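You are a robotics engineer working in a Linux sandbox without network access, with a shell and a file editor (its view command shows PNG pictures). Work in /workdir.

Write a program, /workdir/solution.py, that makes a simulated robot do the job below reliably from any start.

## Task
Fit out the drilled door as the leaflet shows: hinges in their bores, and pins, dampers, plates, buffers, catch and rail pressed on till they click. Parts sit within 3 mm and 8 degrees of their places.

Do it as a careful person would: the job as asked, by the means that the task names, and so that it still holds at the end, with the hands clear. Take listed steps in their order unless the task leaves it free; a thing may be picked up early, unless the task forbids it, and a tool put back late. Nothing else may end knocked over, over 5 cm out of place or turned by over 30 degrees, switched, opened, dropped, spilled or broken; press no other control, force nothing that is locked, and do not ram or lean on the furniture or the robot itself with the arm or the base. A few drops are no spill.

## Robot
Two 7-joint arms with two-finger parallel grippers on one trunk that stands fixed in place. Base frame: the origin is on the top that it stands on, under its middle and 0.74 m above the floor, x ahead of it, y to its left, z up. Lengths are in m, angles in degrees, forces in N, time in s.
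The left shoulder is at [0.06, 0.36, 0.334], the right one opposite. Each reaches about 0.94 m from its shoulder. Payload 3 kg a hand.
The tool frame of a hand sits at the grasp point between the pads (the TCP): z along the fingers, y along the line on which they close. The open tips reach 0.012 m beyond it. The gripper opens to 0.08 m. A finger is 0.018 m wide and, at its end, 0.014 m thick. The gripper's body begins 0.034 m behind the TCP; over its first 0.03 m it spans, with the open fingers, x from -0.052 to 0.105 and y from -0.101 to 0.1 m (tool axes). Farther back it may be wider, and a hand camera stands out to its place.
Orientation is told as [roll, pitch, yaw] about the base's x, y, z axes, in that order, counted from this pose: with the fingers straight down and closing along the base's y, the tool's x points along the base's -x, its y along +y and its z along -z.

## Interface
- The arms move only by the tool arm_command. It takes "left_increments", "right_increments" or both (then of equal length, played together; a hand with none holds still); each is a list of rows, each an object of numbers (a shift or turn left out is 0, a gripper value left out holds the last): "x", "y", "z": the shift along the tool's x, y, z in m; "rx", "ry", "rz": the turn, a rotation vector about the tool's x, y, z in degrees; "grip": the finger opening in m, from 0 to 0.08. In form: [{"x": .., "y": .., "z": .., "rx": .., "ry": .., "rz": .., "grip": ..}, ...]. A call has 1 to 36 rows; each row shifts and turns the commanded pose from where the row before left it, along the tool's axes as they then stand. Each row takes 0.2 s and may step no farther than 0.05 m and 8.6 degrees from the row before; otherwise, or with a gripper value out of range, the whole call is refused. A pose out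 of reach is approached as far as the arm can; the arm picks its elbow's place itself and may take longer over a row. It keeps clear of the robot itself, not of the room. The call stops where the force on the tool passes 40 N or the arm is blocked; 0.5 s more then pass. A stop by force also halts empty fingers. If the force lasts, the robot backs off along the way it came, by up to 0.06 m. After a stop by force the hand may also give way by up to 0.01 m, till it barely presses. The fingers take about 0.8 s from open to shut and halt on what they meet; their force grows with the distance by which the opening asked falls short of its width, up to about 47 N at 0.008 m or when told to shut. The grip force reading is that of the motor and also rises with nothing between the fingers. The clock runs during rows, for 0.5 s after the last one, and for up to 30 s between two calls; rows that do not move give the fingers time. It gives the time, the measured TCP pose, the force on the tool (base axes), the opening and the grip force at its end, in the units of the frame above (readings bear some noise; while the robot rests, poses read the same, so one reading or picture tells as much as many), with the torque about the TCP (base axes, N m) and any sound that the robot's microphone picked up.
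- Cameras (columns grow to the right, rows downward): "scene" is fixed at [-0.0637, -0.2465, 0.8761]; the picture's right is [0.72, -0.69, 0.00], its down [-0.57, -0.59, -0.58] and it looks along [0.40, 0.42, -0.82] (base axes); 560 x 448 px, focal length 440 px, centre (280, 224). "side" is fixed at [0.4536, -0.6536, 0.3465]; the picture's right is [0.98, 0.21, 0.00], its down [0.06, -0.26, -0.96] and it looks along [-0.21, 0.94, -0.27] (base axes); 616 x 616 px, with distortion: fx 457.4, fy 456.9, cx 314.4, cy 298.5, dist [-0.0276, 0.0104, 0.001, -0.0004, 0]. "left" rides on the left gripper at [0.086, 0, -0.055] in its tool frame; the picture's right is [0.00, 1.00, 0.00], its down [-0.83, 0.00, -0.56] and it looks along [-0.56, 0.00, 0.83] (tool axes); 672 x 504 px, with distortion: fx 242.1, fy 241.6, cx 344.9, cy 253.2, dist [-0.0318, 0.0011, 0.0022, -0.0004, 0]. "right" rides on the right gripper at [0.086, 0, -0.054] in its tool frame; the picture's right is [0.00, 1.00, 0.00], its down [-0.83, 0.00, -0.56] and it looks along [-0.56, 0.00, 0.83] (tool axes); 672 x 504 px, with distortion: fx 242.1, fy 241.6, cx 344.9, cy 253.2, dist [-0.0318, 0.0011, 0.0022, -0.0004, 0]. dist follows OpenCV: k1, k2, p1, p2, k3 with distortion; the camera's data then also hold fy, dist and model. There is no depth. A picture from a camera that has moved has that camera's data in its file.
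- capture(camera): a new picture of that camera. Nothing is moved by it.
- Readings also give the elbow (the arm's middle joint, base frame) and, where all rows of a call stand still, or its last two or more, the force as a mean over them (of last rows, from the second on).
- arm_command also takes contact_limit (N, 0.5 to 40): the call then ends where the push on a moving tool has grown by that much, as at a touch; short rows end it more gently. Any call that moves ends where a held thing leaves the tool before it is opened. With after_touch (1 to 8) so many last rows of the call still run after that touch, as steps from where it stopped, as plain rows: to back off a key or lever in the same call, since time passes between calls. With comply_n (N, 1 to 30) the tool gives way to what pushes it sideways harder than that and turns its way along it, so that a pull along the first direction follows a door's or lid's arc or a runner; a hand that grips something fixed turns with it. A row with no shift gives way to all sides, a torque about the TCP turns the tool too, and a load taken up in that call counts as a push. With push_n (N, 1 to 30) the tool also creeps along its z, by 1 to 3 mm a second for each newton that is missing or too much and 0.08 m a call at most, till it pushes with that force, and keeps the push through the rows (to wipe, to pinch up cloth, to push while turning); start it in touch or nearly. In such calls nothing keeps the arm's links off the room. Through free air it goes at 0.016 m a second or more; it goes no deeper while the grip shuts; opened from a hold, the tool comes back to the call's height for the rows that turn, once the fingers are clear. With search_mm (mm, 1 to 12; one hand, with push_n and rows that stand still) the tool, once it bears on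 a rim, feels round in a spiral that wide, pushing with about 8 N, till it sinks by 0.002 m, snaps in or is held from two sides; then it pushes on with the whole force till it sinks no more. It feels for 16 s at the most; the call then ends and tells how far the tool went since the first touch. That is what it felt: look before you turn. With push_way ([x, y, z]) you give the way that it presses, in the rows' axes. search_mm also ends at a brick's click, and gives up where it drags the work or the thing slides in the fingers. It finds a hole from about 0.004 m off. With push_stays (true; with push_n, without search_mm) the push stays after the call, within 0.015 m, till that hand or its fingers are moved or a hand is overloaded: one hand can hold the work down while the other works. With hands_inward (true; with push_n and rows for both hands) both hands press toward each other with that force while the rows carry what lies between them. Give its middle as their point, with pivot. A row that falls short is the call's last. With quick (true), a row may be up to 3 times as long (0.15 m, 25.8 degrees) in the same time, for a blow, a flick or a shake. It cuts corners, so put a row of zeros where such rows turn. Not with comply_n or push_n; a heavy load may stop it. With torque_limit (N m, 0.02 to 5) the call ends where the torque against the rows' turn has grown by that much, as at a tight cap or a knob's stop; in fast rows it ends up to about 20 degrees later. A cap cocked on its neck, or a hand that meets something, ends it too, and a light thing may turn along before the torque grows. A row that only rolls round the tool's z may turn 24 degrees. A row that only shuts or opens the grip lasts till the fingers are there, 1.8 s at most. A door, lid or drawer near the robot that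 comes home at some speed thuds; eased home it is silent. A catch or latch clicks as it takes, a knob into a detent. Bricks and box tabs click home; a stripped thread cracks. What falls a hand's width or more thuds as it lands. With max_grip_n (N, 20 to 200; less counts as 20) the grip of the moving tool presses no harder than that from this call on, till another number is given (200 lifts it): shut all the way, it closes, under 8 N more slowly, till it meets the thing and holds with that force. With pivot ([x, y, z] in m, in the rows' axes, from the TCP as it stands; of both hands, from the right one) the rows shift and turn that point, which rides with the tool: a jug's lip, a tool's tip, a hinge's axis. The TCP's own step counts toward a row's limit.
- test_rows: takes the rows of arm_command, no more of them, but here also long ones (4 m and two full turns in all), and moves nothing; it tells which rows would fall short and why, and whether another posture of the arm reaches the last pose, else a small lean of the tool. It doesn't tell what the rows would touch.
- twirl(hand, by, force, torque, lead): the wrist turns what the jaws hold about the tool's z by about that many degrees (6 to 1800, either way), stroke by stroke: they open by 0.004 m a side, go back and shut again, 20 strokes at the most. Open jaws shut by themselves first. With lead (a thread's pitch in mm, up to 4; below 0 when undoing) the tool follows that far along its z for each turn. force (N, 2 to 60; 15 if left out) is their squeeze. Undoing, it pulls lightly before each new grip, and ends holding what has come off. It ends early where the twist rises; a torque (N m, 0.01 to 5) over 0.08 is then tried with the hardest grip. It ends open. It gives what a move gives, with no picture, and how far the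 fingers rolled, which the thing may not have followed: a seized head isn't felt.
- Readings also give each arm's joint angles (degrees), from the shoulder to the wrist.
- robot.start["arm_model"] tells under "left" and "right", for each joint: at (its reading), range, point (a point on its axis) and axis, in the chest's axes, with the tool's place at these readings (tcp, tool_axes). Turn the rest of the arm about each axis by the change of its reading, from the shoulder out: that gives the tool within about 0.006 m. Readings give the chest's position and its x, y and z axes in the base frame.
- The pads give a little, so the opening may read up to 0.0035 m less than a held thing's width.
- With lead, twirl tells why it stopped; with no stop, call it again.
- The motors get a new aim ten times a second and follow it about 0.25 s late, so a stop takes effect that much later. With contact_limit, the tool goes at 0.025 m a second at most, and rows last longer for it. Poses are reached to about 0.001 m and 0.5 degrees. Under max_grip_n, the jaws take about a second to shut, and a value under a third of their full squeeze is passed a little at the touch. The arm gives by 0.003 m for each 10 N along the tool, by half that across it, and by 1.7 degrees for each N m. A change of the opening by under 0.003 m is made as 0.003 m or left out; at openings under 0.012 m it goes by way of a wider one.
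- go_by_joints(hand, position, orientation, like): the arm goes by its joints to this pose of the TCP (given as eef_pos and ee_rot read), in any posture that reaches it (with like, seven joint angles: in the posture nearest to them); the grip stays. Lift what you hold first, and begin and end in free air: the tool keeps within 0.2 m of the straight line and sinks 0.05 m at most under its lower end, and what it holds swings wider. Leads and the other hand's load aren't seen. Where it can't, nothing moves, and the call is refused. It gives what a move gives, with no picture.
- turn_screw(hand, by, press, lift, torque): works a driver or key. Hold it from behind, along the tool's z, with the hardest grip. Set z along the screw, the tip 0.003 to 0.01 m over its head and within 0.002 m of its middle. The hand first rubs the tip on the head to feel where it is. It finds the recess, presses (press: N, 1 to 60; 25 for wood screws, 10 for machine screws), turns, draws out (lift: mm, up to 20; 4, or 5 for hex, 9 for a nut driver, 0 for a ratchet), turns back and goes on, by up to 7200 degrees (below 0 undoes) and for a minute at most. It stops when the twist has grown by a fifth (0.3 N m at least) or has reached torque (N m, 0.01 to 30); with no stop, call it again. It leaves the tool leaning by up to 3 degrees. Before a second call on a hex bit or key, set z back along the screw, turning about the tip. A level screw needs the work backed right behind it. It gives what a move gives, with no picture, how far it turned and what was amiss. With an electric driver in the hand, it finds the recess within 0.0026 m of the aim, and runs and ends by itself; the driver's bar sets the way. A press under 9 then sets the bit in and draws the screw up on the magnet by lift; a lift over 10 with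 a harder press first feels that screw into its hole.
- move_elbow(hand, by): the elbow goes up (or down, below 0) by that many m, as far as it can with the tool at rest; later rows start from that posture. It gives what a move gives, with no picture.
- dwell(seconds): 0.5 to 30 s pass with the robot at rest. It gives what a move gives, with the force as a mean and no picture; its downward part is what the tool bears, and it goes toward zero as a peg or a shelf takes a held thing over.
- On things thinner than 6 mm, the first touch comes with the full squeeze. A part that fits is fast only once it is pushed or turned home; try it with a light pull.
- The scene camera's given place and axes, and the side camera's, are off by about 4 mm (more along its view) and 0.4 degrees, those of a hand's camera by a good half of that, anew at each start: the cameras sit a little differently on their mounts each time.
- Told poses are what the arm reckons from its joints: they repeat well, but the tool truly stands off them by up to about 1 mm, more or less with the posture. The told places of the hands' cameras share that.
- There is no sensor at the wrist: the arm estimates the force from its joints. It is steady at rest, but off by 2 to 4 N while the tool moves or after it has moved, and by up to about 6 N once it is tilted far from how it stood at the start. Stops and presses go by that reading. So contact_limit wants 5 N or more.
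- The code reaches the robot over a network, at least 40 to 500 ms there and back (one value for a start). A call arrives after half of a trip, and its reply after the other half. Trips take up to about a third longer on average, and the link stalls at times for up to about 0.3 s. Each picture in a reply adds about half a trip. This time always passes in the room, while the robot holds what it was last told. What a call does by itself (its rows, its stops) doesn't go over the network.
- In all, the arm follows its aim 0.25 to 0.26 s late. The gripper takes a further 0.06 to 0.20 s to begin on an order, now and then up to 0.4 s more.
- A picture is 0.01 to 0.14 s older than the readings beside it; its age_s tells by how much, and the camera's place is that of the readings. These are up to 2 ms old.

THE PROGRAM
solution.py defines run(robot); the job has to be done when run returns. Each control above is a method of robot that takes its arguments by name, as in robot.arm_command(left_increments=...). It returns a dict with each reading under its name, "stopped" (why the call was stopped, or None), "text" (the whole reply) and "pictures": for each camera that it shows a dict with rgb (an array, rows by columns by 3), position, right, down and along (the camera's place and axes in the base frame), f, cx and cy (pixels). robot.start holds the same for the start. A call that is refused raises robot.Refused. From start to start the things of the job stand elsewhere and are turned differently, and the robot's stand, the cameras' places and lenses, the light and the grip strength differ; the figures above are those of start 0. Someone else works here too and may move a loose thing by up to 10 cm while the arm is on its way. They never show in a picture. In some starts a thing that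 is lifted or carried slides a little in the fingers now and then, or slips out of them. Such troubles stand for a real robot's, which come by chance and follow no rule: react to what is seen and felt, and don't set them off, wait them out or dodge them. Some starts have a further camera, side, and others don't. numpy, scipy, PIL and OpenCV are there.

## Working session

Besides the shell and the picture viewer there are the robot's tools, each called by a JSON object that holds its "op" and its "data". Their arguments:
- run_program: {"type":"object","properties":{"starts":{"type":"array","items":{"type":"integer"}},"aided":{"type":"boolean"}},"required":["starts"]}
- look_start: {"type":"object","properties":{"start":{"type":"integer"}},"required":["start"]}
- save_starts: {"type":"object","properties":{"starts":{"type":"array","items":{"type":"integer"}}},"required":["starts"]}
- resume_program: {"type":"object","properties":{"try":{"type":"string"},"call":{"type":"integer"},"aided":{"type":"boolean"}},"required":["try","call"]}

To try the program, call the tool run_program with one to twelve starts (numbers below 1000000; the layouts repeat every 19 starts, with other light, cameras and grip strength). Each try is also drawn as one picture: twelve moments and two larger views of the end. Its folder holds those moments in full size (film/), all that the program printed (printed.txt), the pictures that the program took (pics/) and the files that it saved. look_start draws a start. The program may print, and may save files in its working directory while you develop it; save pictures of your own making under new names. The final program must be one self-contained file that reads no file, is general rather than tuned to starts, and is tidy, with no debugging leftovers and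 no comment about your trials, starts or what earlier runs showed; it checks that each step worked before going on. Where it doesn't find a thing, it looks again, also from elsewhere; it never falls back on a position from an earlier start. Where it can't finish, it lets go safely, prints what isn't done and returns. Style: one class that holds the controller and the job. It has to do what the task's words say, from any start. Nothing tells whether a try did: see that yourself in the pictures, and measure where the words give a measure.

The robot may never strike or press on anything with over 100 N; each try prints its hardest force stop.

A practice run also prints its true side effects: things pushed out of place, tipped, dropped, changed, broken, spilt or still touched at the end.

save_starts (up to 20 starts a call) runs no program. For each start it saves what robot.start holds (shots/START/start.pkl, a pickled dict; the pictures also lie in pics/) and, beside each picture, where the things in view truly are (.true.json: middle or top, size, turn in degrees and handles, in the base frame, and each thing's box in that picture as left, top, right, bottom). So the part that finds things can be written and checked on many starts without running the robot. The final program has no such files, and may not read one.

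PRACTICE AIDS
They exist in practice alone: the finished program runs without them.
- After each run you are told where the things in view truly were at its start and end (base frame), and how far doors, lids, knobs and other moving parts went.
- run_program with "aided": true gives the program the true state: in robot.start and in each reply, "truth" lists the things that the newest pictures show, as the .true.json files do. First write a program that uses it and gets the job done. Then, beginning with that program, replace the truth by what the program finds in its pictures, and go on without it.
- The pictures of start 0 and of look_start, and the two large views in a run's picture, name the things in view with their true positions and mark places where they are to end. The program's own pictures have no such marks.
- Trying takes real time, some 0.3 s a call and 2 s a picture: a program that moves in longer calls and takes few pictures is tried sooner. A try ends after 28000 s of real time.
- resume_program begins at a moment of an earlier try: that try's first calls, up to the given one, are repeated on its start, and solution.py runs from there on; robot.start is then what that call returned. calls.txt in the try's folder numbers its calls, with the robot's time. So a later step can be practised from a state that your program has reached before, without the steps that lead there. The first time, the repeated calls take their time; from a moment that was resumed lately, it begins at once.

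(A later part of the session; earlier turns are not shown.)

```bash
cd /workdir; cat dev/src/d_ctl.py
```

```text
from c_vis import *

# ---------------------------------------------------------------- the controller and the job

CAMERA = at(86, 0, -55) @ turn(Y, -34) @ turn(Z, 90)
STAND_OFF, HOVER = 35, 14


def ceiling(height):
    """The space under a height, for the arms to keep out of while it is not known what stands there."""
    return box(0, 900, -1000, 1000, 0, height)


def tilt(poses):
    """How far the tools point away from straight down."""
    return np.degrees(np.arccos(np.clip(-poses[..., 2, 2], -1, 1)))


def crowding(gap, least, scale):
    """The cost of coming this close to something."""
    return np.where(gap > least, 3 * np.exp((least - np.maximum(gap, least)) / scale), np.inf)


def centre(thing):
    return put(thing.pose, thing.shape.middle)


class DoorFitter:
    def __init__(self, robot):
        self.robot = robot
        self.random = np.random.default_rng(0)
        self.arms, self.fixed = [], [TABLE, POLE]
        for name, model in robot.start["arm_model"].items():
            sign = np.sign(model["axis"][0][2])
            shoulder = 1000 * np.add(robot.start["chest position"], model["point"][1])
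            self.arms.append(Record(name=name, signs=np.array([sign, 1] * 3 + [sign]), limits=np.array(model["range"]),
                                    shoulder=shoulder, side=np.sign(shoulder[1]), correction=np.eye(4), load=None))
            foot = shift(shoulder * [1, 1, 0])
            self.fixed += [cylinder(65, 0, 400, foot), cylinder(78, 0, 140, foot), box(-160, 0, -95, 95, 0, 140, foot)]
        self.unknown = ceiling(290)
        self.board = self.door = self.leaflet = None
        self.parts = []
        self.steps = [[Record(shape=form, pose=pose, part=None, tries=0) for form, pose in step] for step in STEPS]
        self.clicks = 0
        self.note(robot.start)

    # ------------------------------------------------------------ what is where

    def things(self, *but):
        return [thing for thing in (self.board, self.door, self.leaflet, *self.parts)
                if thing and not any(thing is one for one in but)]

    def scenery(self, *but):
        return np.concatenate([self.fixed] + [place(thing.pose, thing.shape.solids) for thing in self.things(*but)])

    def supports(self):
        return np.concatenate([[TABLE]] + [place(thing.pose, thing.shape.solids) for thing in (self.board, self.door)])

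    def other(self, arm):
        return self.arms[arm is self.arms[0]]

    def body(self, arm):
        upper, lower, _ = arm_solids(arm, arm.joints)
        return np.concatenate([upper, lower, place(arm.pose, hand_solids(arm.opening))])

    def add_part(self, form, pose, score):
        self.parts.append(Record(shape=form, pose=pose, rating=score, seat=None, seen_by=None, tries=0))
        self.log("found", form.name, centre(self.parts[-1]), score)
        return self.parts[-1]

    def forget(self, part):
        self.parts = [one for one in self.parts if one is not part]
        if part.seat:
            part.seat.part = None

    def note(self, reply):
        for arm in self.arms:
            roll, pitch, yaw = reply[arm.name + "_ee_rot"]
            pose = (shift(1000 * np.array(reply[arm.name + "_eef_pos"]))
                    @ turn(Z, yaw) @ turn(Y, pitch) @ turn(X, roll) @ DOWN)
            if arm.load:
                arm.load.pose = pose @ inv(arm.pose) @ arm.load.pose
            arm.pose = pose
            arm.joints = np.array(reply[arm.name + "_joint angles"])
            arm.opening = 1000 * reply[arm.name + "_finger_gap"]
            arm.force = np.array(reply[arm.name + "_contact_force"])
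        self.clicks += sum(row.count("snap") + row.count("click") for row in reply["text"].splitlines()
                           if row.startswith("heard"))
        return reply

    # ------------------------------------------------------------ moving

    def command(self, arm, rows, **options):
        return self.note(self.robot.arm_command(**{arm.name + "_increments": rows}, **options))

    def glide(self, arm, goal, step=15, **options):
        """Moves the tool in a straight line; tells whether the move ran to its end."""
        change = inv(arm.pose) @ goal
        spin = turn_vector(change)
        count = int(max(norm(change[:3, 3]) / step, norm(spin) / 6)) + 1
        rows = [dict(zip(("x", "y", "z", "rx", "ry", "rz"),
                         np.r_[put(turn(spin, -i / count), change[:3, 3]) / 1000 / count, spin / count].tolist()))
                for i in range(count)]
        return not self.command(arm, rows, **options)["stopped"]

    def steer(self, arm, goal):
        """Brings the tool precisely to a pose close by, through free air."""
        for _ in range(3):
            self.glide(arm, goal)
            if norm((arm.pose - goal)[:2, 3]) < 0.35:
                return
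        if norm((arm.pose - goal)[:3, 3]) > 2:
            raise Setback("the hand does not get where it should")

    def lift(self, arm, height):
        self.glide(arm, at(z=height) @ arm.pose)

    def grip(self, arm, opening):
        self.command(arm, [{"grip": min(opening, 80) / 1000}])

    def room(self, arm, joints):
        """The clearance of the arm, with what it holds, at each of these joint angles."""
        upper, lower, tool = arm_solids(arm, joints)
        carried = hand_solids(arm.opening)
        if arm.load:
            carried = np.concatenate([carried, place(inv(arm.pose) @ arm.load.pose, arm.load.shape.solids)])
        partner = self.body(self.other(arm))
        return np.minimum(clearance(upper, partner), clearance(
            np.concatenate([lower, place(tool, carried)], 1),
            np.concatenate([self.scenery(arm.load), partner, [self.unknown]])))

    def passable(self, arm, start, end):
        count = int(abs(end - start).max() / 1.5) + 4
        room = self.room(arm, np.linspace(start, end, count))
        gone = np.linspace(0, norm(end - start), count)
        return (room > np.minimum(12, np.minimum(room[0] + gone / 2, room[-1] + gone[::-1] / 2) - 1.5)).all()

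    def route(self, arm, goal):
        """Joint angles to pass through on a free and low way to the goal, or None."""
        if self.passable(arm, arm.joints, goal):
            return [goal]
        ends = np.array([arm.joints, goal])
        tools = arm_frames(arm, ends)[3]
        raised = combine(shift(np.outer([30, 70, 120, 200], Z)), tools)
        backed = (tools @ shift(np.outer([40, 100], -Z))[:, None]).reshape(-1, 4, 4)
        spots = self.random.uniform([250, -350, 120], [480, 350, 400], (60, 3)) + arm.shoulder * Y / 2
        aloft = shift(spots) @ turn(Z, self.random.uniform(-150, 150, 60)) @ DOWN
        nodes, cost = best_postures(arm, np.concatenate([raised, backed, aloft]), np.tile(ends, (36, 1)), pull=0.05)
        nodes = nodes[np.isfinite(cost)]
        nodes = np.concatenate([ends, nodes[self.room(arm, nodes) > 10]])
        toll = 15 + arm_frames(arm, nodes)[3][:, 2, 3] / (4 if arm.load else 20)
        queue, reached = [(0, 0, [0])], set()
        while queue:
            _, spent, path = heapq.heappop(queue)
            if path[-1] in reached or len(path) > 1 and not self.passable(arm, *nodes[path[-2:]]):
                continue
            if path[-1] == 1:
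                return nodes[path[1:]]
            reached.add(path[-1])
            for i in set(range(len(nodes))) - reached if len(path) < 5 else ():
                total = spent + norm(nodes[i] - nodes[path[-1]]) + toll[i] * (i != 1)
                heapq.heappush(queue, (total + norm(nodes[i] - goal), total, path + [i]))

    def travel(self, arm, goal):
        """Goes to these joint angles round all that is known; tells whether it arrived."""
        route = self.route(arm, goal)
        for joints in () if route is None else route:
            tool = arm_frames(arm, joints)[3]
            angles = Rotation.from_matrix((tool @ DOWN)[:3, :3]).as_euler("xyz", degrees=True)
            try:
                reply = self.note(self.robot.go_by_joints(hand=arm.name, position=(tool[:3, 3] / 1000).tolist(),
                                                          orientation=angles.tolist(), like=joints.tolist()))
            except self.robot.Refused:
                return False
            if reply["stopped"]:
                return False
        return route is not None

    def go_to(self, arm, pose, like=None):
        joints, cost = best_postures(arm, pose[None], *((arm.joints, 0) if like is None else (like, 0.1)))
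        if not (np.isfinite(cost[0]) and self.travel(arm, joints[0])):
            raise Setback("no free way for the %s arm" % arm.name)

    def park(self, arm):
        pose = at(330, 640 * arm.side, 380) @ turn(Z, 45 * arm.side) @ DOWN
        if norm(arm.pose[:3, 3] - pose[:3, 3]) > 20:
            self.go_to(arm, pose)

    # ------------------------------------------------------------ looking

    def capture(self, arm):
        picture = self.robot.capture(camera=arm.name)["pictures"][arm.name]
        own = self.body(arm)
        own = own[norm(own[:, :3, 3] - put(arm.pose, CAMERA[:3, 3]), axis=1) > 50]
        return make_view(picture, arm.correction, np.concatenate([own, self.body(self.other(arm))]))

    def observe(self, arm, points, distance, count, target=None):
        """Takes pictures that show the points from about that distance and from different sides."""
        screens = np.concatenate([self.scenery(target), self.body(self.other(arm))])
        views, draw, size = [], self.random.uniform, 300
        while len(views) < count and size < 3000:
            tools = turn(Z, draw(-180, 180, size)) @ DOWN @ turn(Y, draw(-25, 45, size)) @ turn(X, draw(-20, 20, size))
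            bearing = unit(np.c_[draw(-0.5, 0.5, size), draw(-0.45, 0.1, size), np.ones(size)])
            aim = put(CAMERA, bearing * distance * draw(0.9, 1.1 + size / 3000, (size, 1)))
            tools = shift(self.random.choice(points, size)) @ tools @ shift(-aim)
            tools = tools[clearance(place(tools, hand_solids(arm.opening)), [*screens, self.unknown]) >= 20]
            joints, cost = best_postures(arm, tools, arm.joints, pull=0.008)
            local = put(inv(tools @ CAMERA), points)
            worth = (abs(local[..., 0]) < 1.1 * local[..., 2]) & (abs(local[..., 1] / local[..., 2] + 0.35) < 0.55)
            worth = worth * np.minimum(1, distance / norm(local, axis=2)) ** 2
            eyes = (tools @ CAMERA)[:, None, :3, 3] + 0 * points
            for view in views:
                alike = (unit(eyes - points) * unit(view.pose[:3, 3] - points)).sum(2)
                near = np.minimum(1, distance / norm(view.pose[:3, 3] - points, axis=1)) ** 2
                worth *= 1 - in_sight(view, points, screens) * near * (0.4 + 0.55 * np.exp(4 * (alike - 1)))
            for i in np.nonzero(np.isfinite(cost))[0]:
                worth[i] *= ~blocked(points, eyes[i], screens)
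            cost -= 3 * np.log(worth.mean(1) + 1e-9)
            order = np.argsort(cost)[:40]
            order = order[cost[order] < 40]
            if any(self.travel(arm, joints[i]) for i in order[self.room(arm, joints[order]) > 12][:4]):
                views.append(self.capture(arm))
            else:
                size *= 3
        if not views:
            raise Setback("no place to look from")
        return views

    def close_views(self, arm, part, count):
        """Pictures of a part from near by, without the edges of other things."""
        views = self.observe(arm, centre(part) + grid(6, 6, 6).reshape(-1, 3)[::2] + 3 * Z, 150, count, part)
        part.seen_by = arm
        return [without(view, self.things(part), self.scenery()) for view in views]

    def refit(self, thing, views, slack=(3, 3, 0.3, 0.02, 0.02, 1), sigmas=(4, 3, 2, 1.5, 1, 0.8)):
        """Corrects a thing's pose by these views; tells whether they show it there."""
        pose, matched, visible = fit(thing.shape, thing.pose, views, self.scenery(thing), slack, sigmas)
        self.log("refit", thing.shape.name, (pose - thing.pose)[:3, 3], turn_vector(pose @ inv(thing.pose)), matched, visible)
        if matched <= 0.3 * visible:
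            return False
        for part in self.parts if thing is self.door else ():
            if part.seat:
                part.pose = pose @ inv(thing.pose) @ part.pose
        thing.pose = pose
        return True

    def find_workplace(self):
        """Finds the board, the door and the leaflet from above."""
        for arm in self.arms:
            self.lift(arm, max(0, 350 - arm.pose[2, 3]))
        views = []
        for x, y in ((330, 150), (390, 0), (360, 300)):
            for arm in self.arms:
                self.park(self.other(arm))
                self.go_to(arm, at(x, y * arm.side, 380) @ DOWN)
                views.append(self.capture(arm))
            board = locate(BOARD, at(310, 0, 9), (72, 336), views, ())
            door = locate(DOOR, board[0] @ at(z=18), (48, 48), views, ())
            leaflet = locate(LEAFLET, board[0] @ at(170, 0, -9), (72, 120), views, ())
            self.log("workplace", [(pose[:3, 3], turn_vector(pose)[2].round(1), round(share, 2)) for pose, share in (board, door, leaflet)])
            if min(board[1], door[1], leaflet[1]) > 0.3:
                self.board, self.door, self.leaflet = (Record(shape=form, pose=found[0]) for form, found in (
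                    (BOARD, board), (DOOR, door), (LEAFLET, leaflet)))
                self.unknown = ceiling(95)
                return
        raise Setback("the door is not to be seen")

    def calibrate(self, arm):
        """Learns how the camera sits on the hand, by turning the hand above the door."""
        self.park(self.other(arm))
        poses = combine(self.door.pose, shift(grid(20, 90, 20) + 105 * Z), turn(Z, np.arange(0, 360, 45)), DOWN)
        joints, cost = best_postures(arm, poses, arm.joints, pull=0)
        turns = np.repeat(joints[np.argsort(cost)[:60], None], 4, 1)
        turns[..., 6] = arm.limits[6].mean() + np.array([-130, -45, 45, 130])
        room = self.room(arm, turns.reshape(-1, 7)).reshape(-1, 4)
        views = [self.capture(arm) for joints in turns[(room > 15).sum(1).argmax()]
                 if self.room(arm, joints[None])[0] > 15 and self.travel(arm, joints)]
        pose, matched, visible = fit(DOOR, self.door.pose, views, self.scenery(self.door), (20, 20, 0.001, 0.2, 0.2, 5),
                                     (6, 5, 4, 3, 2, 1.5, 1, 1, 0.8, 0.8), calibrate=True)
        if len(views) < 3 or matched < 0.4 * visible:
            raise Setback("the %s camera cannot be calibrated" % arm.name)
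        arm.correction = inv(views[0].told) @ views[0].pose
        self.door.pose = shift(pose[:3, 3]) @ turn(Z, turn_vector(pose)[2])
        self.log("calibrated", len(views), matched / visible, pose[:3, 3], turn_vector(pose), arm.correction[:3, 3], turn_vector(arm.correction) * 10)

    def survey(self, arm, middle, reach, count):
        """Looks over an area afresh and notes the loose parts in it."""
        self.park(self.other(arm))
        self.unknown = ceiling(90)
        self.grip(arm, 80)
        points = grid(*reach, 3) + middle
        points[..., 2] = floor(points.reshape(-1, 3), self.supports()).reshape(points.shape[:2]) + 7
        open_ground = clearance(place(shift(points), [cylinder(1, 0, 1)]), [*self.fixed[1:], *place(
            self.leaflet.pose, LEAFLET.solids)], 5.0) > 4
        views = self.observe(arm, points[::14, ::14][open_ground[::14, ::14]] + 15 * Z, 250, count)
        for thing in self.board, self.door, self.leaflet:
            self.refit(thing, views, (3, 3, 0.001, 0.001, 0.001, 1))
        self.parts = [part for part in self.parts
                      if part.seat or (abs(centre(part) - middle)[:2] > np.subtract(reach, 15)).any()]
        self.find_rail(views)
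        supports, screens = self.supports(), self.scenery()
        views = [without(view, self.things(), screens) for view in views]
        score = prominence(points, views, screens) * open_ground
        self.log("survey", middle, reach, dump=dict(points=points, score=score))
        while score.max() > 0.3:
            spot, peak = points.reshape(-1, 3)[score.argmax()], score.max()
            score[norm(points - spot, axis=2) < 14] = 0
            if any(clearance(place(part.pose, part.shape.solids), cylinder(6, -10, 30, shift(spot))) < 0
                   for part in self.parts):
                continue
            best = clearest(views, spot, screens, 3)
            for rated, form, pose in recognise(SMALL_PARTS, spot, best, supports, screens)[:1] if best else ():
                self.log("candidate", spot, peak, form.name, rated)
                if rated > 0.5 * form.radius:
                    self.add_part(form, settled(form, pose), rated)

    def find_rail(self, views):
        if not any(part.shape is RAIL for part in self.parts):
            rail = self.add_part(RAIL, self.board.pose @ at(0, -315, 5) @ turn(Z, 90), 0)
            if not self.refit(rail, views, (3, 1, 1, 0.1, 0.1, 1)):
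                self.forget(rail)

    def survey_table(self):
        for arm in self.arms:
            self.survey(arm, put(self.board.pose, [15, 275 * arm.side, 0]), (315, 300), 7)
        self.unknown = ceiling(0)

    def nearer_arm(self, point):
        return min(self.arms, key=lambda arm: abs(norm((point - arm.shoulder)[:2]) - 380))

    def lose(self, part, reason):
        """Looks for a part that is not where it was thought to be."""
        spot = centre(part)
        self.forget(part)
        self.survey(self.nearer_arm(spot), spot, (140, 140), 4)
        self.unknown = ceiling(0)
        raise Setback(reason)

    def inspect(self, part):
        """Makes sure from close by what a loose part is and how it lies."""
        arm = self.nearer_arm(centre(part))
        self.park(self.other(arm))
        if arm.opening < 70:
            self.grip(arm, 80)
        views = self.close_views(arm, part, 3)
        if part.shape is RAIL:
            if not self.refit(part, views, (2, 2, 1, 2, 2, 2)):
                self.lose(part, "the rail has been moved")
            return
        readings = recognise(SMALL_PARTS, centre(part), views, self.supports(), self.scenery(part))
        part.rating, form, pose = readings[0]
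        self.log("inspect", part.shape.name, [(round(r), f.name, round(p[2, 2], 1)) for r, f, p in readings[:4]], put(pose, form.middle))
        if part.rating < form.radius:
            self.lose(part, "the %s has been moved" % part.shape.name)
        part.shape, part.pose = form, settled(form, pose)
```

```bash
cd /workdir/dev; for f in devkit.py dv.py col2.py fake.py vt2.py st.py lay.py; do echo "=== $f"; cat $f; done; ls ../runs; ls ../shots/0 ../shots/0/pics
```

```text
=== devkit.py
"""dev only: logging robot proxy"""
import sys,time,pickle,json,os; sys.path.insert(0,'/workdir/dev/src')
import numpy as np
np.set_printoptions(precision=1,suppress=True,linewidth=200)
class Spy:
    def __init__(s,robot):
        s._r=robot; s.start=robot.start; s.Refused=robot.Refused; s.f=open('log.txt','w'); s.t0=time.time(); s.n=0; s.npic=0; s.truth=robot.start.get('truth'); s.last=robot.start
    def log(s,*a):
        print(*[round(x,2) if isinstance(x,float) else x for x in a],file=s.f,flush=True)
    def __getattr__(s,name):
        fn=getattr(s._r,name)
        def call(**kw):
            s.n+=1
            try: r=fn(**kw)
            except s.Refused as e:
                s.log('#%d'%s.n,name,'REFUSED',e,kw); raise
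            if 'truth' in r: s.truth=r['truth']
            if name=='capture':
                s.npic+=1; return r
            if name=='test_rows':
                s.log('#%d'%s.n,name,r['text']); return r
            s.last=r
            h=kw.get('hand') or ('right' if 'right_increments' in kw else 'left')
            rows=kw.get(h+'_increments',[])
            d=np.array([sum(w.get(k,0) for w in rows)*1000 for k in 'xyz'])
            opt={k:(np.round(v,2).tolist() if k=='push_way' else v) for k,v in kw.items() if k not in ('hand','position','orientation','like',h+'_increments')}
            extra=[l for l in r['text'].split('\n') if not l.startswith(('left_','right_','chest','time','left j','right j'))]
            extra=' | '.join(extra).replace("the force on the tool changed by as much as was asked; the commanded pose now lies on the row's line, as far along as the tool got",'TOUCH')
            p=np.array(r[h+'_eef_pos'])*1000
            if name=='go_by_joints': what='J err %s dq %.0f'%(p-np.array(kw['position'])*1000,abs(np.array(kw['like'])-r[h+'_joint angles']).max())
            else: what='%s x%d %s %s'%(d,len(rows),[round(w['grip']*1000,1) for w in rows if 'grip' in w][:1] or '',opt or '')
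            s.log('#%d t%.0f w%.0f'%(s.n,r['time'],time.time()-s.t0),h[0].upper(),what,'->',p,np.round(r[h+'_ee_rot'],1),'F',np.array(r[h+'_contact_force']),'gap %.1f'%(r[h+'_finger_gap']*1000),'q',np.round(r[h+'_joint angles']).astype(int).tolist(),extra)
            return r
        return call
=== dv.py
"""dev subclass: logging and recording"""
from devkit import *
from d_ctl import *
import inspect as insp
NAMES={'cup hinge':HINGE,'hinge damper':DAMPER,'cross plate':PLATE,'locking pin':PIN,'door buffer':BUFFER,'catch button':CATCH,'glove rail':RAIL}
SH={f.name:f for f in SMALL_PARTS+(RAIL,BOARD,DOOR,LEAFLET)}
class Dev(DoorFitter):
    k=0; save=True
    def log(s,*a,dump=None):
        s.robot.log('   ',*[round(float(x),2) if isinstance(x,np.floating) else x for x in a])
        if dump and s.save: pickle.dump(dump,open('d%03d.pkl'%s.k,'wb'))
    def capture(s,arm):
        r=s.robot.capture(camera=arm.name); s.k+=1
        own=s.body(arm); own=own[norm(own[:,:3,3]-put(arm.pose,CAMERA[:3,3]),axis=1)>50]
        scr=np.concatenate([own,s.body(s.other(arm))])
        tag='/'.join(f.function for f in insp.stack(0)[5:0:-1] if f.function not in('run','<listcomp>','observe','<module>'))
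        pic=dict(r['pictures'][arm.name])
        if s.save:
            pickle.dump(dict(pic=pic,screens=scr,arm=arm.name,tag=tag,T=arm.pose,q=arm.joints,opening=arm.opening,truth=r.get('truth'),corr=arm.correction,
             things=[(t.shape.name,t.pose) for t in s.things()],load=arm.load and (arm.load.shape.name,arm.load.pose)),open('v%03d.pkl'%s.k,'wb'))
        s.robot.log('    view',s.k,tag)
        return make_view(pic,arm.correction,scr)
    def compare(s,part):
        T=[t for t in s.robot.truth or () if NAMES.get(t['name']) is part.shape]
        if T:
            t=min(T,key=lambda t:norm(np.array(t['centre'])*1000-centre(part)))
            s.log('TRUTH',part.shape.name,np.array(t['centre'])*1000,'yaw',t['yaw'],'tilt',t['tilt'],'mine-true',centre(part)-np.array(t['centre'])*1000,'my tilt %.0f yaw %.0f'%(180-tilt(part.pose),np.degrees(np.arctan2(part.pose[1,0],part.pose[0,0]))-90))
=== col2.py
from dv import *
def run(robot):
    c=Dev(Spy(robot)); c.find_workplace()
    for a in c.arms: c.calibrate(a)
    c.survey_table()
    for p in list(c.parts):
        if any(p is q for q in c.parts):
            try: c.inspect(p); c.compare(p)
            except Setback as e: c.log('SETBACK',e)
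    for a in c.arms: c.park(a)
=== fake.py
"""kinematic stand-in for dry runs"""
from devkit import *
from d_ctl import *
class Fake:
    class Refused(Exception): pass
    def __init__(s,n):
        s.start=pickle.load(open(f'/workdir/shots/{n}/start.pkl','rb')); s.start['truth']=json.load(open(f'/workdir/shots/{n}/pics/000_scene.true.json'))['things']
        s.r=dict(s.start); s.r['text']=''; s.c=DoorFitter(s); s.arm={a.name:a for a in s.c.arms}
    def set(s,h,q):
        T=arm_frames(s.arm[h],q)[3]; s.r[h+'_joint angles']=list(q); s.r[h+'_eef_pos']=list(T[:3,3]/1000); s.r[h+'_ee_rot']=list(Rotation.from_matrix((T@DOWN)[:3,:3]).as_euler('xyz',degrees=True)); s.c.note(s.r); return dict(s.r)
    def go_by_joints(s,hand,position,orientation,like): return s.set(hand,np.array(like))
    def arm_command(s,**kw):
        h='left' if 'left_increments' in kw else 'right'; a=s.arm[h]; T=a.pose
        for w in kw[h+'_increments']:
            T=T@shift([w.get(k,0)*1000 for k in 'xyz'])@turn([w.get('r'+k,0) for k in 'xyz'])
            if 'grip' in w: s.r[h+'_finger_gap']=w['grip']
        return s.set(h,best_postures(a,T[None],a.joints,.1)[0][0])
    def capture(s,camera):
        p=dict(s.start['pictures'][camera]); C=s.arm[camera].pose@CAMERA; p.update(position=C[:3,3]/1000,right=C[:3,0],down=C[:3,1],along=C[:3,2]); return dict(pictures={camera:p})
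=== vt2.py
from dv import *
from vt import overlay,zoom,rect,grid as mont,desc,solids_of
from lay import layout
import glob
def load(run,sel=None):
    R=glob.glob(f'/workdir/runs/{run}*')[0]; D=[]
    for f in sorted(glob.glob(R+'/v*.pkl')):
        n=int(f.split('/v')[-1][:-4])
        if isinstance(sel,(list,range,tuple)) and n not in sel: continue
        d=pickle.load(open(f,'rb')); d['n']=n
        if callable(sel) and not sel(d): continue
        D.append(d)
    return D
def view(d):
    v=make_view(d['pic'],d['corr'],d['screens']); v.n=d['n']; return v
def things(d): return [Record(shape=SH[n],pose=p) for n,p in d['things']]
def nominal(n):
    T=layout(n%19); y0=[t for t in T if t['name']=='glove rail'][0]['centre'][1]*1000+315
    lf=[t for t in T if t['name']=='door leaflet'][0]
    return y0,[Record(shape=BOARD,pose=at(310,y0,9)),Record(shape=DOOR,pose=at(290,y0,27)),Record(shape=LEAFLET,pose=at(lf['centre'][0]*1000,lf['centre'][1]*1000)@turn(Z,lf['yaw']+90)@at(-100)),Record(shape=RAIL,pose=at(310,y0-315,14)@turn(Z,90))]
=== st.py
"""offline survey test: st.py run start"""
from vt2 import *
import c_vis
run,n=sys.argv[1],int(sys.argv[2]); y0,W=nominal(n); L=[t for t in layout(n%19) if t['name'] in NAMES and t['name']!='glove rail']
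from fake import Fake
c=Fake(n%19).c
for arm in c.arms:
    t0=time.time()
    V=[view(d) for d in load(run,lambda d:d['arm']==arm.name and 'survey_table' in d['tag'])][:7]
    c.board,c.door,c.leaflet=W[:3]; c.parts=[Record(**vars(W[3]),seat=None)]; c.log=lambda *a,**k:0
    for th in W[:3]: c.refit(th,V,(3,3,.001,.001,.001,1))
    c.refit(c.parts[0],V,(3,1,1,.1,.1,1))
    points=grid(315,300,3)+put(c.board.pose,[15,275*arm.side,0]); points[...,2]=floor(points.reshape(-1,3),c.supports()).reshape(points.shape[:2])+7
    ground=clearance(place(shift(points),[cylinder(1,0,1)]),[*c.fixed[1:],*place(c.leaflet.pose,LEAFLET.solids)],15.)>10
    scr=c.scenery(); V=[without(v,c.things(),scr) for v in V]; c_vis.LOG.clear()
    P=discover(points,ground,V,c.supports(),scr)
    print(arm.name,'board',c.board.pose[:3,3]-c.door.pose[:3,3],len(c_vis.LOG),'cands %.0fs'%(time.time()-t0), 'rejected:',' '.join('%.2f/%s%.0f'%(p,f[1][:3],f[0]) for s,p,f in c_vis.LOG if f and not any(f[0]==q[0] for q in P)))
    out=[]
    for r,f,T in P:
        m=[t for t in L if NAMES[t['name']] is f and norm(np.array(t['centre'])*1000-put(T,f.middle))<6]
        pk=[p for s,p,g in c_vis.LOG if g and g[0]==r][0]
        out.append('%s %.0f(%.2f)'%(f.name,r,pk)+('' if m else ' FALSE%s'%put(T,f.middle))); L=[t for t in L if not(m and t is m[0])]
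    print('   ',', '.join(out))
print('MISSED',[(t['name'],t['centre']) for t in L])
=== lay.py
import json,glob,numpy as np
def layout(s):
    best={}
    L=[]
    for f in glob.glob(f'/workdir/shots/{s}/pics/*.true.json'):
        for t in json.load(open(f))['things']:
            if not any(t['name']==u['name'] and np.allclose(t['centre'],u['centre'],atol=.002) for u in L): L.append(t)
    return L
if __name__=='__main__':
  for s in range(19):
    L=layout(s); y0=[t for t in L if t['name']=='glove rail'][0]['centre'][1]*1000+315
    print('==',s,'y0',y0)
    for n in ('cup hinge','hinge damper','cross plate','locking pin','door buffer','catch button','door leaflet'):
        print('   ',n[:12].ljust(12),' | '.join('%4d %4d %2d y%4d t%3d'%(*np.round(np.array(t['centre'])*1000),t['yaw'],t['tilt']) for t in L if t['name']==n))
002_start0
003_start0
004_start0
005_start2
006_start4
007_start4
008_start0
009_start11
009_start17
009_start3
../shots/0:
pics
start.pkl

../shots/0/pics:
000_left.json
000_left.png
000_left.true.json
000_right.json
000_right.png
000_right.true.json
000_scene.json
000_scene.png
000_scene.true.json
000_side.json
000_side.png
000_side.true.json
```

View /workdir/start0/pics/000_scene.png

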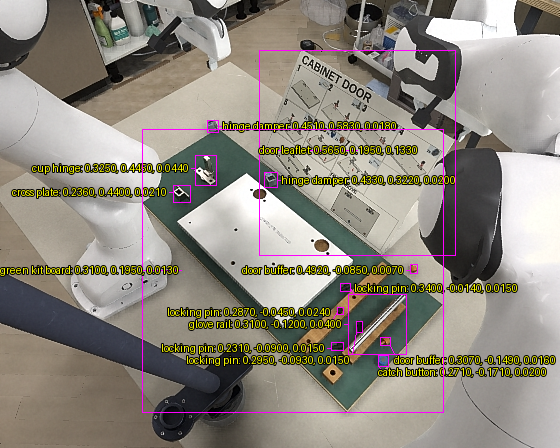

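```bash
cd /workdir/dev; python3 lay.py | cut -c1-150
```

```text
== 0 y0 195.0
    cup hinge     205  635 16 y  27 t 92 |  325  445 44 y -90 t  0
    hinge damper  451  583 18 y -39 t 23 |  433  322 20 y 163 t  0
    cross plate   236  440 21 y -90 t  0 |  130  549 10 y 106 t 90
    locking pin   231  -90 15 y  60 t 90 |  340  -14 15 y  76 t 90 |  287  -45 24 y -90 t  0 |  295  -93 15 y 136 t 90
    door buffer   307 -149 16 y  79 t 90 |  492  -85  7 y-121 t 90
    catch button  271 -171 20 y-100 t  0
    door leaflet  565  195 133 y -90 t  0
== 1 y0 195.0
    cup hinge     406  508 44 y 116 t  0 |  325  445 44 y -90 t  0
    hinge damper  309  544 20 y 105 t  0 |  378  643 11 y  23 t  0
    cross plate   236  440 21 y -90 t  0 |  115  614 12 y 144 t  0
    locking pin   195  -45 24 y -90 t  0 |  204  -79 15 y  32 t 90 |  262  -87 15 y  22 t 90 |  321   -9 15 y  60 t 90
    door buffer   438    3 16 y 154 t 90 |  256 -156 16 y  67 t 90
    catch button  101 -179  9 y  95 t 90
    door leaflet  579  187 133 y -92 t  0
== 2 y0 -5.0
    cup hinge     484  429 35 y 140 t  0 |  358  231 44 y  98 t  0
    hinge damper  346  449 11 y 136 t  0 |  359  365 20 y-141 t  0
    cross plate   242  279 21 y  21 t  0 |  460  281 21 y  61 t  0
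    locking pin   315 -280 15 y -91 t 90 |  331 -215 15 y -92 t 90 |  206 -287 15 y 167 t 90 |  275 -292 15 y-118 t 90
    door buffer   438  -47 16 y-105 t 90 |  421 -286 16 y 166 t 90
    catch button  332 -397 11 y  89 t  0
    door leaflet  571  -14 133 y -90 t  0
== 3 y0 -105.0
    cup hinge     305  364 35 y  69 t  0 |  325  145 44 y -90 t  0
    hinge damper  503  346 11 y -67 t  0 |  411  218 20 y  32 t  0
    cross plate   236  140 21 y -90 t  0 |  221  245 21 y-166 t  0
    locking pin   352 -313 15 y -83 t 90 |  321 -378 15 y-115 t 90 |  207 -381 15 y 157 t 90 |  333 -345 24 y -90 t  0
    door buffer   487 -368  7 y-150 t 90 |  289 -518 10 y  19 t180
    catch button  367 -494 11 y   9 t  0
    door leaflet  581  -99 133 y -91 t  0
== 4 y0 45.0
    cup hinge     430  299 44 y -81 t  0 |  325  295 44 y -90 t  0
    hinge damper  440  404 20 y -15 t  0 |  362  480 11 y-127 t  0
    cross plate   250  319 21 y -18 t  0 |  319  426 21 y 159 t  0
    locking pin   136 -248  6 y  93 t 90 |  241 -195 24 y -90 t  0 |  258 -229 15 y-118 t 90 |  320 -242 15 y  14 t 90
    door buffer   383 -299 16 y-136 t 90 |  273 -319 16 y -29 t 90
    catch button  218 -314 20 y 174 t  0
    door leaflet  583   71 133 y -91 t  0
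== 5 y0 195.0
    cup hinge     211  521 44 y -74 t  0 |  327  482 44 y  89 t  0
    hinge damper  574  454 11 y -99 t  0 |  274  641 11 y 169 t  0
    cross plate   236  440 21 y -90 t  0 |  447  569 21 y -76 t  0
    locking pin   342  -74 15 y 124 t 90 |  326  -20 15 y  26 t 90 |  184  -72 15 y  98 t 90 |  141 -101  6 y-141 t 90
    door buffer   385 -173 16 y 165 t 90 |  437 -148 16 y  84 t 90
    catch button  326 -200 11 y 151 t  0
    door leaflet  576  205 133 y -92 t  0
== 6 y0 95.0
    cup hinge     405  538 16 y -14 t 92 |  325  345 44 y -90 t  0
    hinge damper  513  381 11 y 145 t  0 |  270  403 20 y 114 t  0
    cross plate   236  340 21 y -90 t  0 |  226  488 17 y -75 t 19
    locking pin   328 -173 15 y  74 t 90 |  176 -188 15 y-169 t 90 |  287 -145 24 y -90 t  0 |  238 -186 15 y  52 t 90
    door buffer   525 -140  7 y 159 t 90 |  431   30 16 y  43 t 90
    catch button  188 -253 20 y 134 t  0
    door leaflet  587  126 133 y -90 t  0
== 7 y0 45.0
    cup hinge     404  327 44 y  18 t  0 |  325  295 44 y -90 t  0
    hinge damper  243  498 11 y-132 t  0 |  462  422 20 y -67 t  0
    cross plate   236  290 21 y -90 t  0 |  278  361 21 y -23 t  0
    locking pin   195 -195 24 y -90 t  0 |  223 -236 15 y  18 t 90 |  258 -243 15 y  80 t 90 |  352 -169 15 y  -7 t 90
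    door buffer   350 -313 16 y  38 t 90 |  487 -211  7 y-129 t 90
    catch button  398 -312 20 y-179 t  0
    door leaflet  576   57 133 y -89 t  0
== 8 y0 95.0
    cup hinge     383  437 44 y  33 t  0 |  325  345 44 y -90 t  0
    hinge damper  434  265 20 y -25 t  0 |  258  534 11 y  84 t  0
    cross plate   236  340 21 y -90 t  0 |  210  454 21 y-123 t  0
    locking pin   164 -190 15 y 173 t 90 |  234 -181 15 y  34 t 90 |  325 -117 15 y-174 t 90
    door buffer   432   -7 16 y -20 t 90 |  275 -277 16 y-159 t 90
    catch button  351 -307 11 y  56 t  0
    door leaflet  587   91 133 y -90 t  0
== 9 y0 195.0
    cup hinge     198  598 38 y 166 t 19 |  340  444 44 y -86 t  0
    hinge damper  454  473 20 y 126 t  0 |  434  527 20 y -47 t  0
    cross plate   236  440 21 y -90 t  0 |  353  669 12 y  48 t  0
    locking pin   235  -88 15 y 143 t 90 |  241  -45 24 y -90 t  0 |  338   -4 15 y  50 t 90 |  345  -79 15 y  99 t 90
    door buffer   290 -234  7 y 167 t 90 |  142 -133  7 y 113 t 90
    catch button  420 -165 20 y 161 t  0
    door leaflet  565  195 133 y -90 t  0
== 10 y0 95.0
    cup hinge     375  514 35 y  60 t  0 |  325  345 44 y -90 t  0
    hinge damper  200  422 20 y  31 t  0 |  101  506 11 y 104 t  0
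    cross plate   236  340 21 y -90 t  0 |  400  365 21 y-127 t  0
    locking pin   177 -173 15 y  -9 t 90 |  351 -118 15 y -67 t 90 |  208 -174 15 y -51 t 90 |  324 -168 15 y  -9 t 90
    door buffer   453 -170 16 y-166 t 90 |  504 -207  7 y 158 t 90
    catch button  439  -93 20 y 108 t  0
    door leaflet  572  110 133 y -92 t  0
== 11 y0 195.0
    cup hinge     390  564 44 y -12 t  0 |  325  445 44 y -90 t  0
    hinge damper  325  598 11 y 173 t 90 |  127  534 11 y-100 t 90
    cross plate   222  482 21 y 107 t  0 |  229  573 21 y  50 t  0
    locking pin   195  -45 24 y -90 t  0 |  164  -88 15 y  64 t 90 |  287  -45 24 y -90 t  0 |  271  -88 15 y  65 t 90
    door buffer   271 -165 16 y 172 t 90 |  449  -75 16 y  85 t 90
    catch button  156 -178 20 y -30 t  0
    door leaflet  565  195 133 y -90 t  0
== 12 y0 95.0
    cup hinge     322  498 38 y 146 t 19 |  322  373 44 y  -5 t  0
    hinge damper  495  428 11 y  93 t 90 |  487  513 11 y  -8 t  0
    cross plate   236  340 21 y -90 t  0 |  409  365 21 y  23 t  0
    locking pin   235 -190 15 y 120 t 90 |  159 -173 15 y  21 t 90 |  309 -179 15 y  25 t 90 |  201 -175 15 y  36 t 90
    door buffer   158 -269 16 y  58 t 90 |  481 -221 10 y  34 t180
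    catch button  478 -176 11 y -46 t  0
    door leaflet  576   93 133 y -89 t  0
== 13 y0 195.0
    cup hinge     188  564 44 y-162 t  0 |  325  445 44 y -90 t  0
    hinge damper  366  508 20 y -76 t  0 |  473  504 17 y-104 t 24
    cross plate   236  440 21 y -90 t  0 |  485  618 12 y 167 t  0
    locking pin   348  -18 15 y -82 t 90 |   63   68  6 y -69 t 90 |  287  -45 24 y -90 t  0 |  349  -78 15 y 154 t 90
    door buffer   441  114 16 y 131 t 90 |  405  -84 16 y  82 t 90
    catch button  148 -143 11 y  52 t  0
    door leaflet  565  195 133 y -90 t  0
== 14 y0 95.0
    cup hinge     298  512 16 y  60 t 92 |  340  350 44 y-116 t  0
    hinge damper  287  423 20 y  66 t  0 |  274  487 16 y-157 t 20
    cross plate   236  340 21 y -90 t  0 |  461  378 21 y -87 t  0
    locking pin   273 -174 15 y  -9 t 90 |  302 -174 15 y 150 t 90 |  240 -184 15 y 126 t 90 |  330 -170 15 y  93 t 90
    door buffer   443 -118 16 y-154 t 90 |  343 -262 16 y-171 t 90
    catch button  200 -281 20 y  34 t  0
    door leaflet  573   72 133 y -88 t  0
== 15 y0 95.0
    cup hinge     385  535 35 y -35 t  0 |  325  345 44 y -90 t  0
    hinge damper  149  449 18 y -48 t 31 |  505  361 11 y 107 t  0
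    cross plate   222  383 21 y 121 t  0 |  245  476 21 y-137 t  0
    locking pin   224 -172 15 y 127 t 90 |  292 -174 15 y 170 t 90 |  287 -145 24 y -90 t  0 |  343 -190 15 y 101 t 90
    door buffer   508 -152  7 y  42 t 90 |  425  -42 16 y 124 t 90
    catch button  261 -278 20 y -55 t  0
    door leaflet  583   97 133 y -90 t  0
== 16 y0 95.0
    cup hinge     528  485 16 y -74 t 92 |  325  345 44 y -90 t  0
    hinge damper  402  337 20 y-108 t  0 |  203  464 20 y -97 t  0
    cross plate   236  340 21 y -90 t  0 |  264  449 21 y 127 t  0
    locking pin   195 -145 24 y -90 t  0 |  332 -118 15 y   6 t 90 |  287 -145 24 y -90 t  0 |  196 -184 15 y  36 t 90
    door buffer   210 -311  7 y -51 t 90 |  338 -280 16 y 127 t 90
    catch button  127 -249 11 y  18 t  0
    door leaflet  577  106 133 y -92 t  0
== 17 y0 95.0
    cup hinge     520  372 35 y-180 t  0 |  347  378 44 y  91 t  0
    hinge damper  298  519 11 y-164 t  0 |  219  501 11 y-151 t 90
    cross plate   236  340 21 y -90 t  0 |  147  486 10 y  32 t 90
    locking pin   345 -109 15 y 117 t 90 |  206 -178 15 y  38 t 90 |  242 -180 15 y 105 t 90 |  131 -189  6 y  32 t 90
    door buffer   346 -314  7 y 165 t 90 |  297 -318  7 y  31 t 90
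    catch button  231 -291 11 y-132 t  0
    door leaflet  565   95 133 y -90 t  0
== 18 y0 95.0
    cup hinge     511  430 35 y  27 t  0 |  336  374 44 y  82 t  0
    hinge damper  311  487 16 y-170 t 24 |  349  537 11 y  80 t  0
    cross plate   236  340 21 y -90 t  0 |  209  432 21 y -52 t  0
    locking pin   187 -175 15 y-164 t 90 |  226 -182 15 y 164 t 90 |  259 -191 15 y-140 t 90 |  336 -170 15 y 118 t 90
    door buffer   281 -286 16 y -31 t 90 |  329 -296  7 y -86 t 90
    catch button  429 -239 20 y -27 t  0
    door leaflet  577  104 133 y -89 t  0
```

```bash
cd /workdir/dev; cat vt.py | cut -c1-220; ls ../runs/009_start3 | head -20; ls ../runs/009_start3 | wc -l; grep -c . ../runs/009_start3/log.txt; head -c 1500 ../runs/009_start3/log.txt
```

```text
from devkit import *
from d_ctl import *
import glob
def load(run):
    D=[pickle.load(open(f,'rb')) for f in sorted(glob.glob(glob.glob(f'/workdir/runs/{run}*')[0]+'/v*.pkl'))]
    for d in D: d['v']=make_view(d['pic'],np.eye(4),d['screens']); d['v'].arm=d['arm']
    return D
def overlay(v,things,screens=(),S=1):
    im=cv2.resize(v.rgb[...,::-1].astype('u1'),None,fx=S,fy=S,interpolation=cv2.INTER_CUBIC)
    for f,p in things:
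        _,px,_,L=outline(f,p[None],v,screens)
        for u in (px[L>0]+.5)*S-.5: cv2.circle(im,(int(u[0]*8),int(u[1]*8)),6,(0,0,255),-1,cv2.LINE_AA,3)
    return im
def zoom(v,c,half=45,S=4,things=(),screens=(),gam=.75):
    o=v.pose[:3,3]; a=c-o; dist=norm(a); a=a/dist
    r=unit(np.cross(a,Z)); d=np.cross(a,r)
    g=np.arange(-half,half,1/S); A,B=np.meshgrid(g,g)
    im=cv2.remap(np.ascontiguousarray(v.rgb[...,::-1]),project(v,c+A[...,None]*r+B[...,None]*d).astype('f4'),None,cv2.INTER_CUBIC)
    im=np.clip(255*(np.maximum(im,0)/255.)**gam,0,255).astype('u1')
    for f,p in things:
        P,_,_,L=outline(f,p[None],v,screens); P=P[L>0]-o; P=P*dist/(P@a)[:,None]
        for x,y in zip((P@r+half)*S,(P@d+half)*S): cv2.circle(im,(int(x*8),int(y*8)),7,(0,0,255),-1,cv2.LINE_AA,3)
    return im
def rect(v,T,x0,x1,y0,y1,S,grid=20):
    A,B=np.meshgrid(np.arange(x1,x0,-1/S),np.arange(y1,y0,-1/S),indexing='ij')
    im=cv2.remap(np.ascontiguousarray(v.rgb[...,::-1]),project(v,put(T,np.stack([A,B,0*A],-1))).astype('f4'),None,cv2.INTER_CUBIC).clip(0,255).astype('u1')
    if grid:
      for x in range(int(x0),int(x1),grid): cv2.line(im,(0,int((x1-x)*S)),(12,int((x1-x)*S)),(0,0,255)); cv2.putText(im,str(x),(14,int((x1-x)*S)+4),0,.35,(0,0,255))
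      for y in range(int(y0),int(y1),grid): cv2.line(im,(int((y1-y)*S),0),(int((y1-y)*S),12),(0,0,255)); cv2.putText(im,str(y),(int((y1-y)*S)-14,24),0,.35,(0,0,255))
    return im
def grid(ims,n,name='a'):
    h=max(i.shape[0] for i in ims); w=max(i.shape[1] for i in ims)
    ims=[np.pad(i,((0,h-i.shape[0]),(0,w-i.shape[1]),(0,0))) for i in ims]
    while len(ims)%n: ims.append(ims[0]*0)
    cv2.imwrite(f'/workdir/pics/{name}.png',np.vstack([np.hstack(ims[i:i+n]) for i in range(0,len(ims),n)]))
def show(T): return np.r_[T[:3,3],turn_vector(T)].round(2).tolist()
def calib(D,y0,tags=('first','cal'),verbose=False):
    for h in ('left','right'):
        V=[d['v'] for d in D if d['arm']==h and d['tag'] in tags]
        T,m,vis=fit(DOOR,at(290,y0,27),V,(),(20,20,1,.2,.2,5),(6,5,4,3,2,1.5,1,1,.8,.8),calibrate=True)
        C=inv(V[0].told)@V[0].pose
        if verbose: print(h,len(V),show(T),m/vis,show(C))
        for d in D:
            if d['arm']==h: d['v'].pose=d['v'].told@C
NAMES={'cup hinge':HINGE,'hinge damper':DAMPER,'cross plate':PLATE,'locking pin':PIN,'door buffer':BUFFER,'catch button':CATCH,'glove rail':RAIL}
def world(D):
    T=D[0]['truth']; y0=[t for t in T if t['name']=='glove rail'][0]['centre'][1]*1000+315
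    lf=[t for t in T if t['name']=='door leaflet'][0]
    return y0,[Record(shape=BOARD,pose=at(310,y0,9)),Record(shape=DOOR,pose=at(290,y0,27)),Record(shape=RAIL,pose=at(310,y0-315,14)@turn(Z,90)),Record(shape=LEAFLET,pose=at(lf['centre'][0]*1000,lf['centre'][1]*1000)@turn
def solids_of(th): return np.concatenate([[TABLE]]+[place(t.pose,t.shape.solids) for t in th])
def desc(form,T):
    z=T[:3,2]; return '%s %s tilt %.0f yaw %.0f'%(form.name,put(T,form.middle),np.degrees(np.arccos(z[2])),np.degrees(np.arctan2(T[1,0],T[0,0]))-90 if z[2]>.7 else np.degrees(np.arctan2(z[1],z[0])))
calls.txt
d017.pkl
d024.pkl
d037.pkl
d050.pkl
d060.pkl
d067.pkl
d077.pkl
film
film.png
log.txt
pics
printed.txt
solution.py
v001.pkl
v002.pkl
v003.pkl
v004.pkl
v005.pkl
v006.pkl
91
381
#1 t1 w1 L [  0.    0.  -45.9] x4   -> [680.6  43.5 350.3] [0. 0. 0.] F [ 0.3 -2.8 -0.9] gap 80.0 q [23, 27, 5, 78, -2, 75, 28] 
#2 t2 w2 R [  0.   0. -21.] x2   -> [ 432.4 -513.9  350.3] [0. 0. 0.] F [ 0.6 -0.5 -3.4] gap 80.0 q [-23, -26, 0, 143, 0, 64, -23] 
#3 t4 w4 R J err [-0.7 -0.1  0.2] dq 1 -> [ 329.3 -640.1  380.2] [  0.   0. -45.] F [ 0.4 -0.2 -0.3] gap 80.0 q [-44, -30, -1, 141, -1, 69, 0] 
#4 t7 w6 L J err [0.  0.5 0. ] dq 1 -> [330.  150.5 380. ] [ 0.  -0.1  0.1] F [0.  0.  1.1] gap 80.0 q [32, -40, 5, 148, 3, 72, 35] 
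    view 1 _run_module_as_main/_run_code/find_workplace
#6 t10 w10 L J err [-0.2  0.3  0.2] dq 1 -> [329.8 640.3 380.2] [-0.1  0.  45. ] F [-0.2 -0.8  0.1] gap 80.0 q [-45, -30, -1, 141, -1, 69, 0] 
#7 t13 w13 R J err [ 0.2  0.  -0.1] dq 1 -> [ 330.2 -150.   379.9] [-0.3 -0.2  0.1] F [ 1.1 -1.2 -0.6] gap 80.0 q [31, -39, 6, 148, 3, 72, 34] 
    view 2 _run_module_as_main/_run_code/find_workplace
    workplace [(array([ 310.5, -108.1,    9. ]), np.float64(-0.1), np.float64(0.67)), (array([ 289.5, -106.5,   27. ]), np.float64(0.1), np.float64(0.71)), (array([479.6, -98.8,  -0. ]), np.float64(0.2), np.float64(0.44))]
#9 t24 w33 R J err [-0.1 -0.   0.1] dq 1 -> [ 329.9 -640.   380.1] [  0.2   0.1 -44.8] F [ 0.1 -0.2 -0.8] gap 80.0 q [-45, -30, -1, 141, 0, 69, -1] 
#10 t29 w38 L J err [-0.3 -0.3  0.2] dq 6 -> [289.1 -26.8 132.2] [  0.   -0.1 125.9] F [-1.  -0.9  0.4] gap 80.0 q [56, 5, 3, 147, -1, 28, -174] 
    view 3 _run_module_as_main/_run_code/cali
```

```bash
cd /workdir/runs; ls 007_start4 006_start4 | head -30; grep -n -B2 -A4 "push_n" 007_start4/log.txt 2>/dev/null | cut -c1-330 | head -60; grep -n -B2 -A4 "push_n" 007_start4/printed.txt | cut -c1-330 | head -50
```

```text
006_start4:
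calls.txt
d0.pkl
d1.pkl
d2.pkl
d3.pkl
d4.pkl
film
film.png
h0.pkl
h1.pkl
h2.pkl
h3.pkl
pics
printed.txt
solution.py

007_start4:
c0.pkl
calls.txt
d0.pkl
d1.pkl
d2.pkl
d3.pkl
d4.pkl
film
film.png
h1.pkl
h3.pkl
h4.pkl
```

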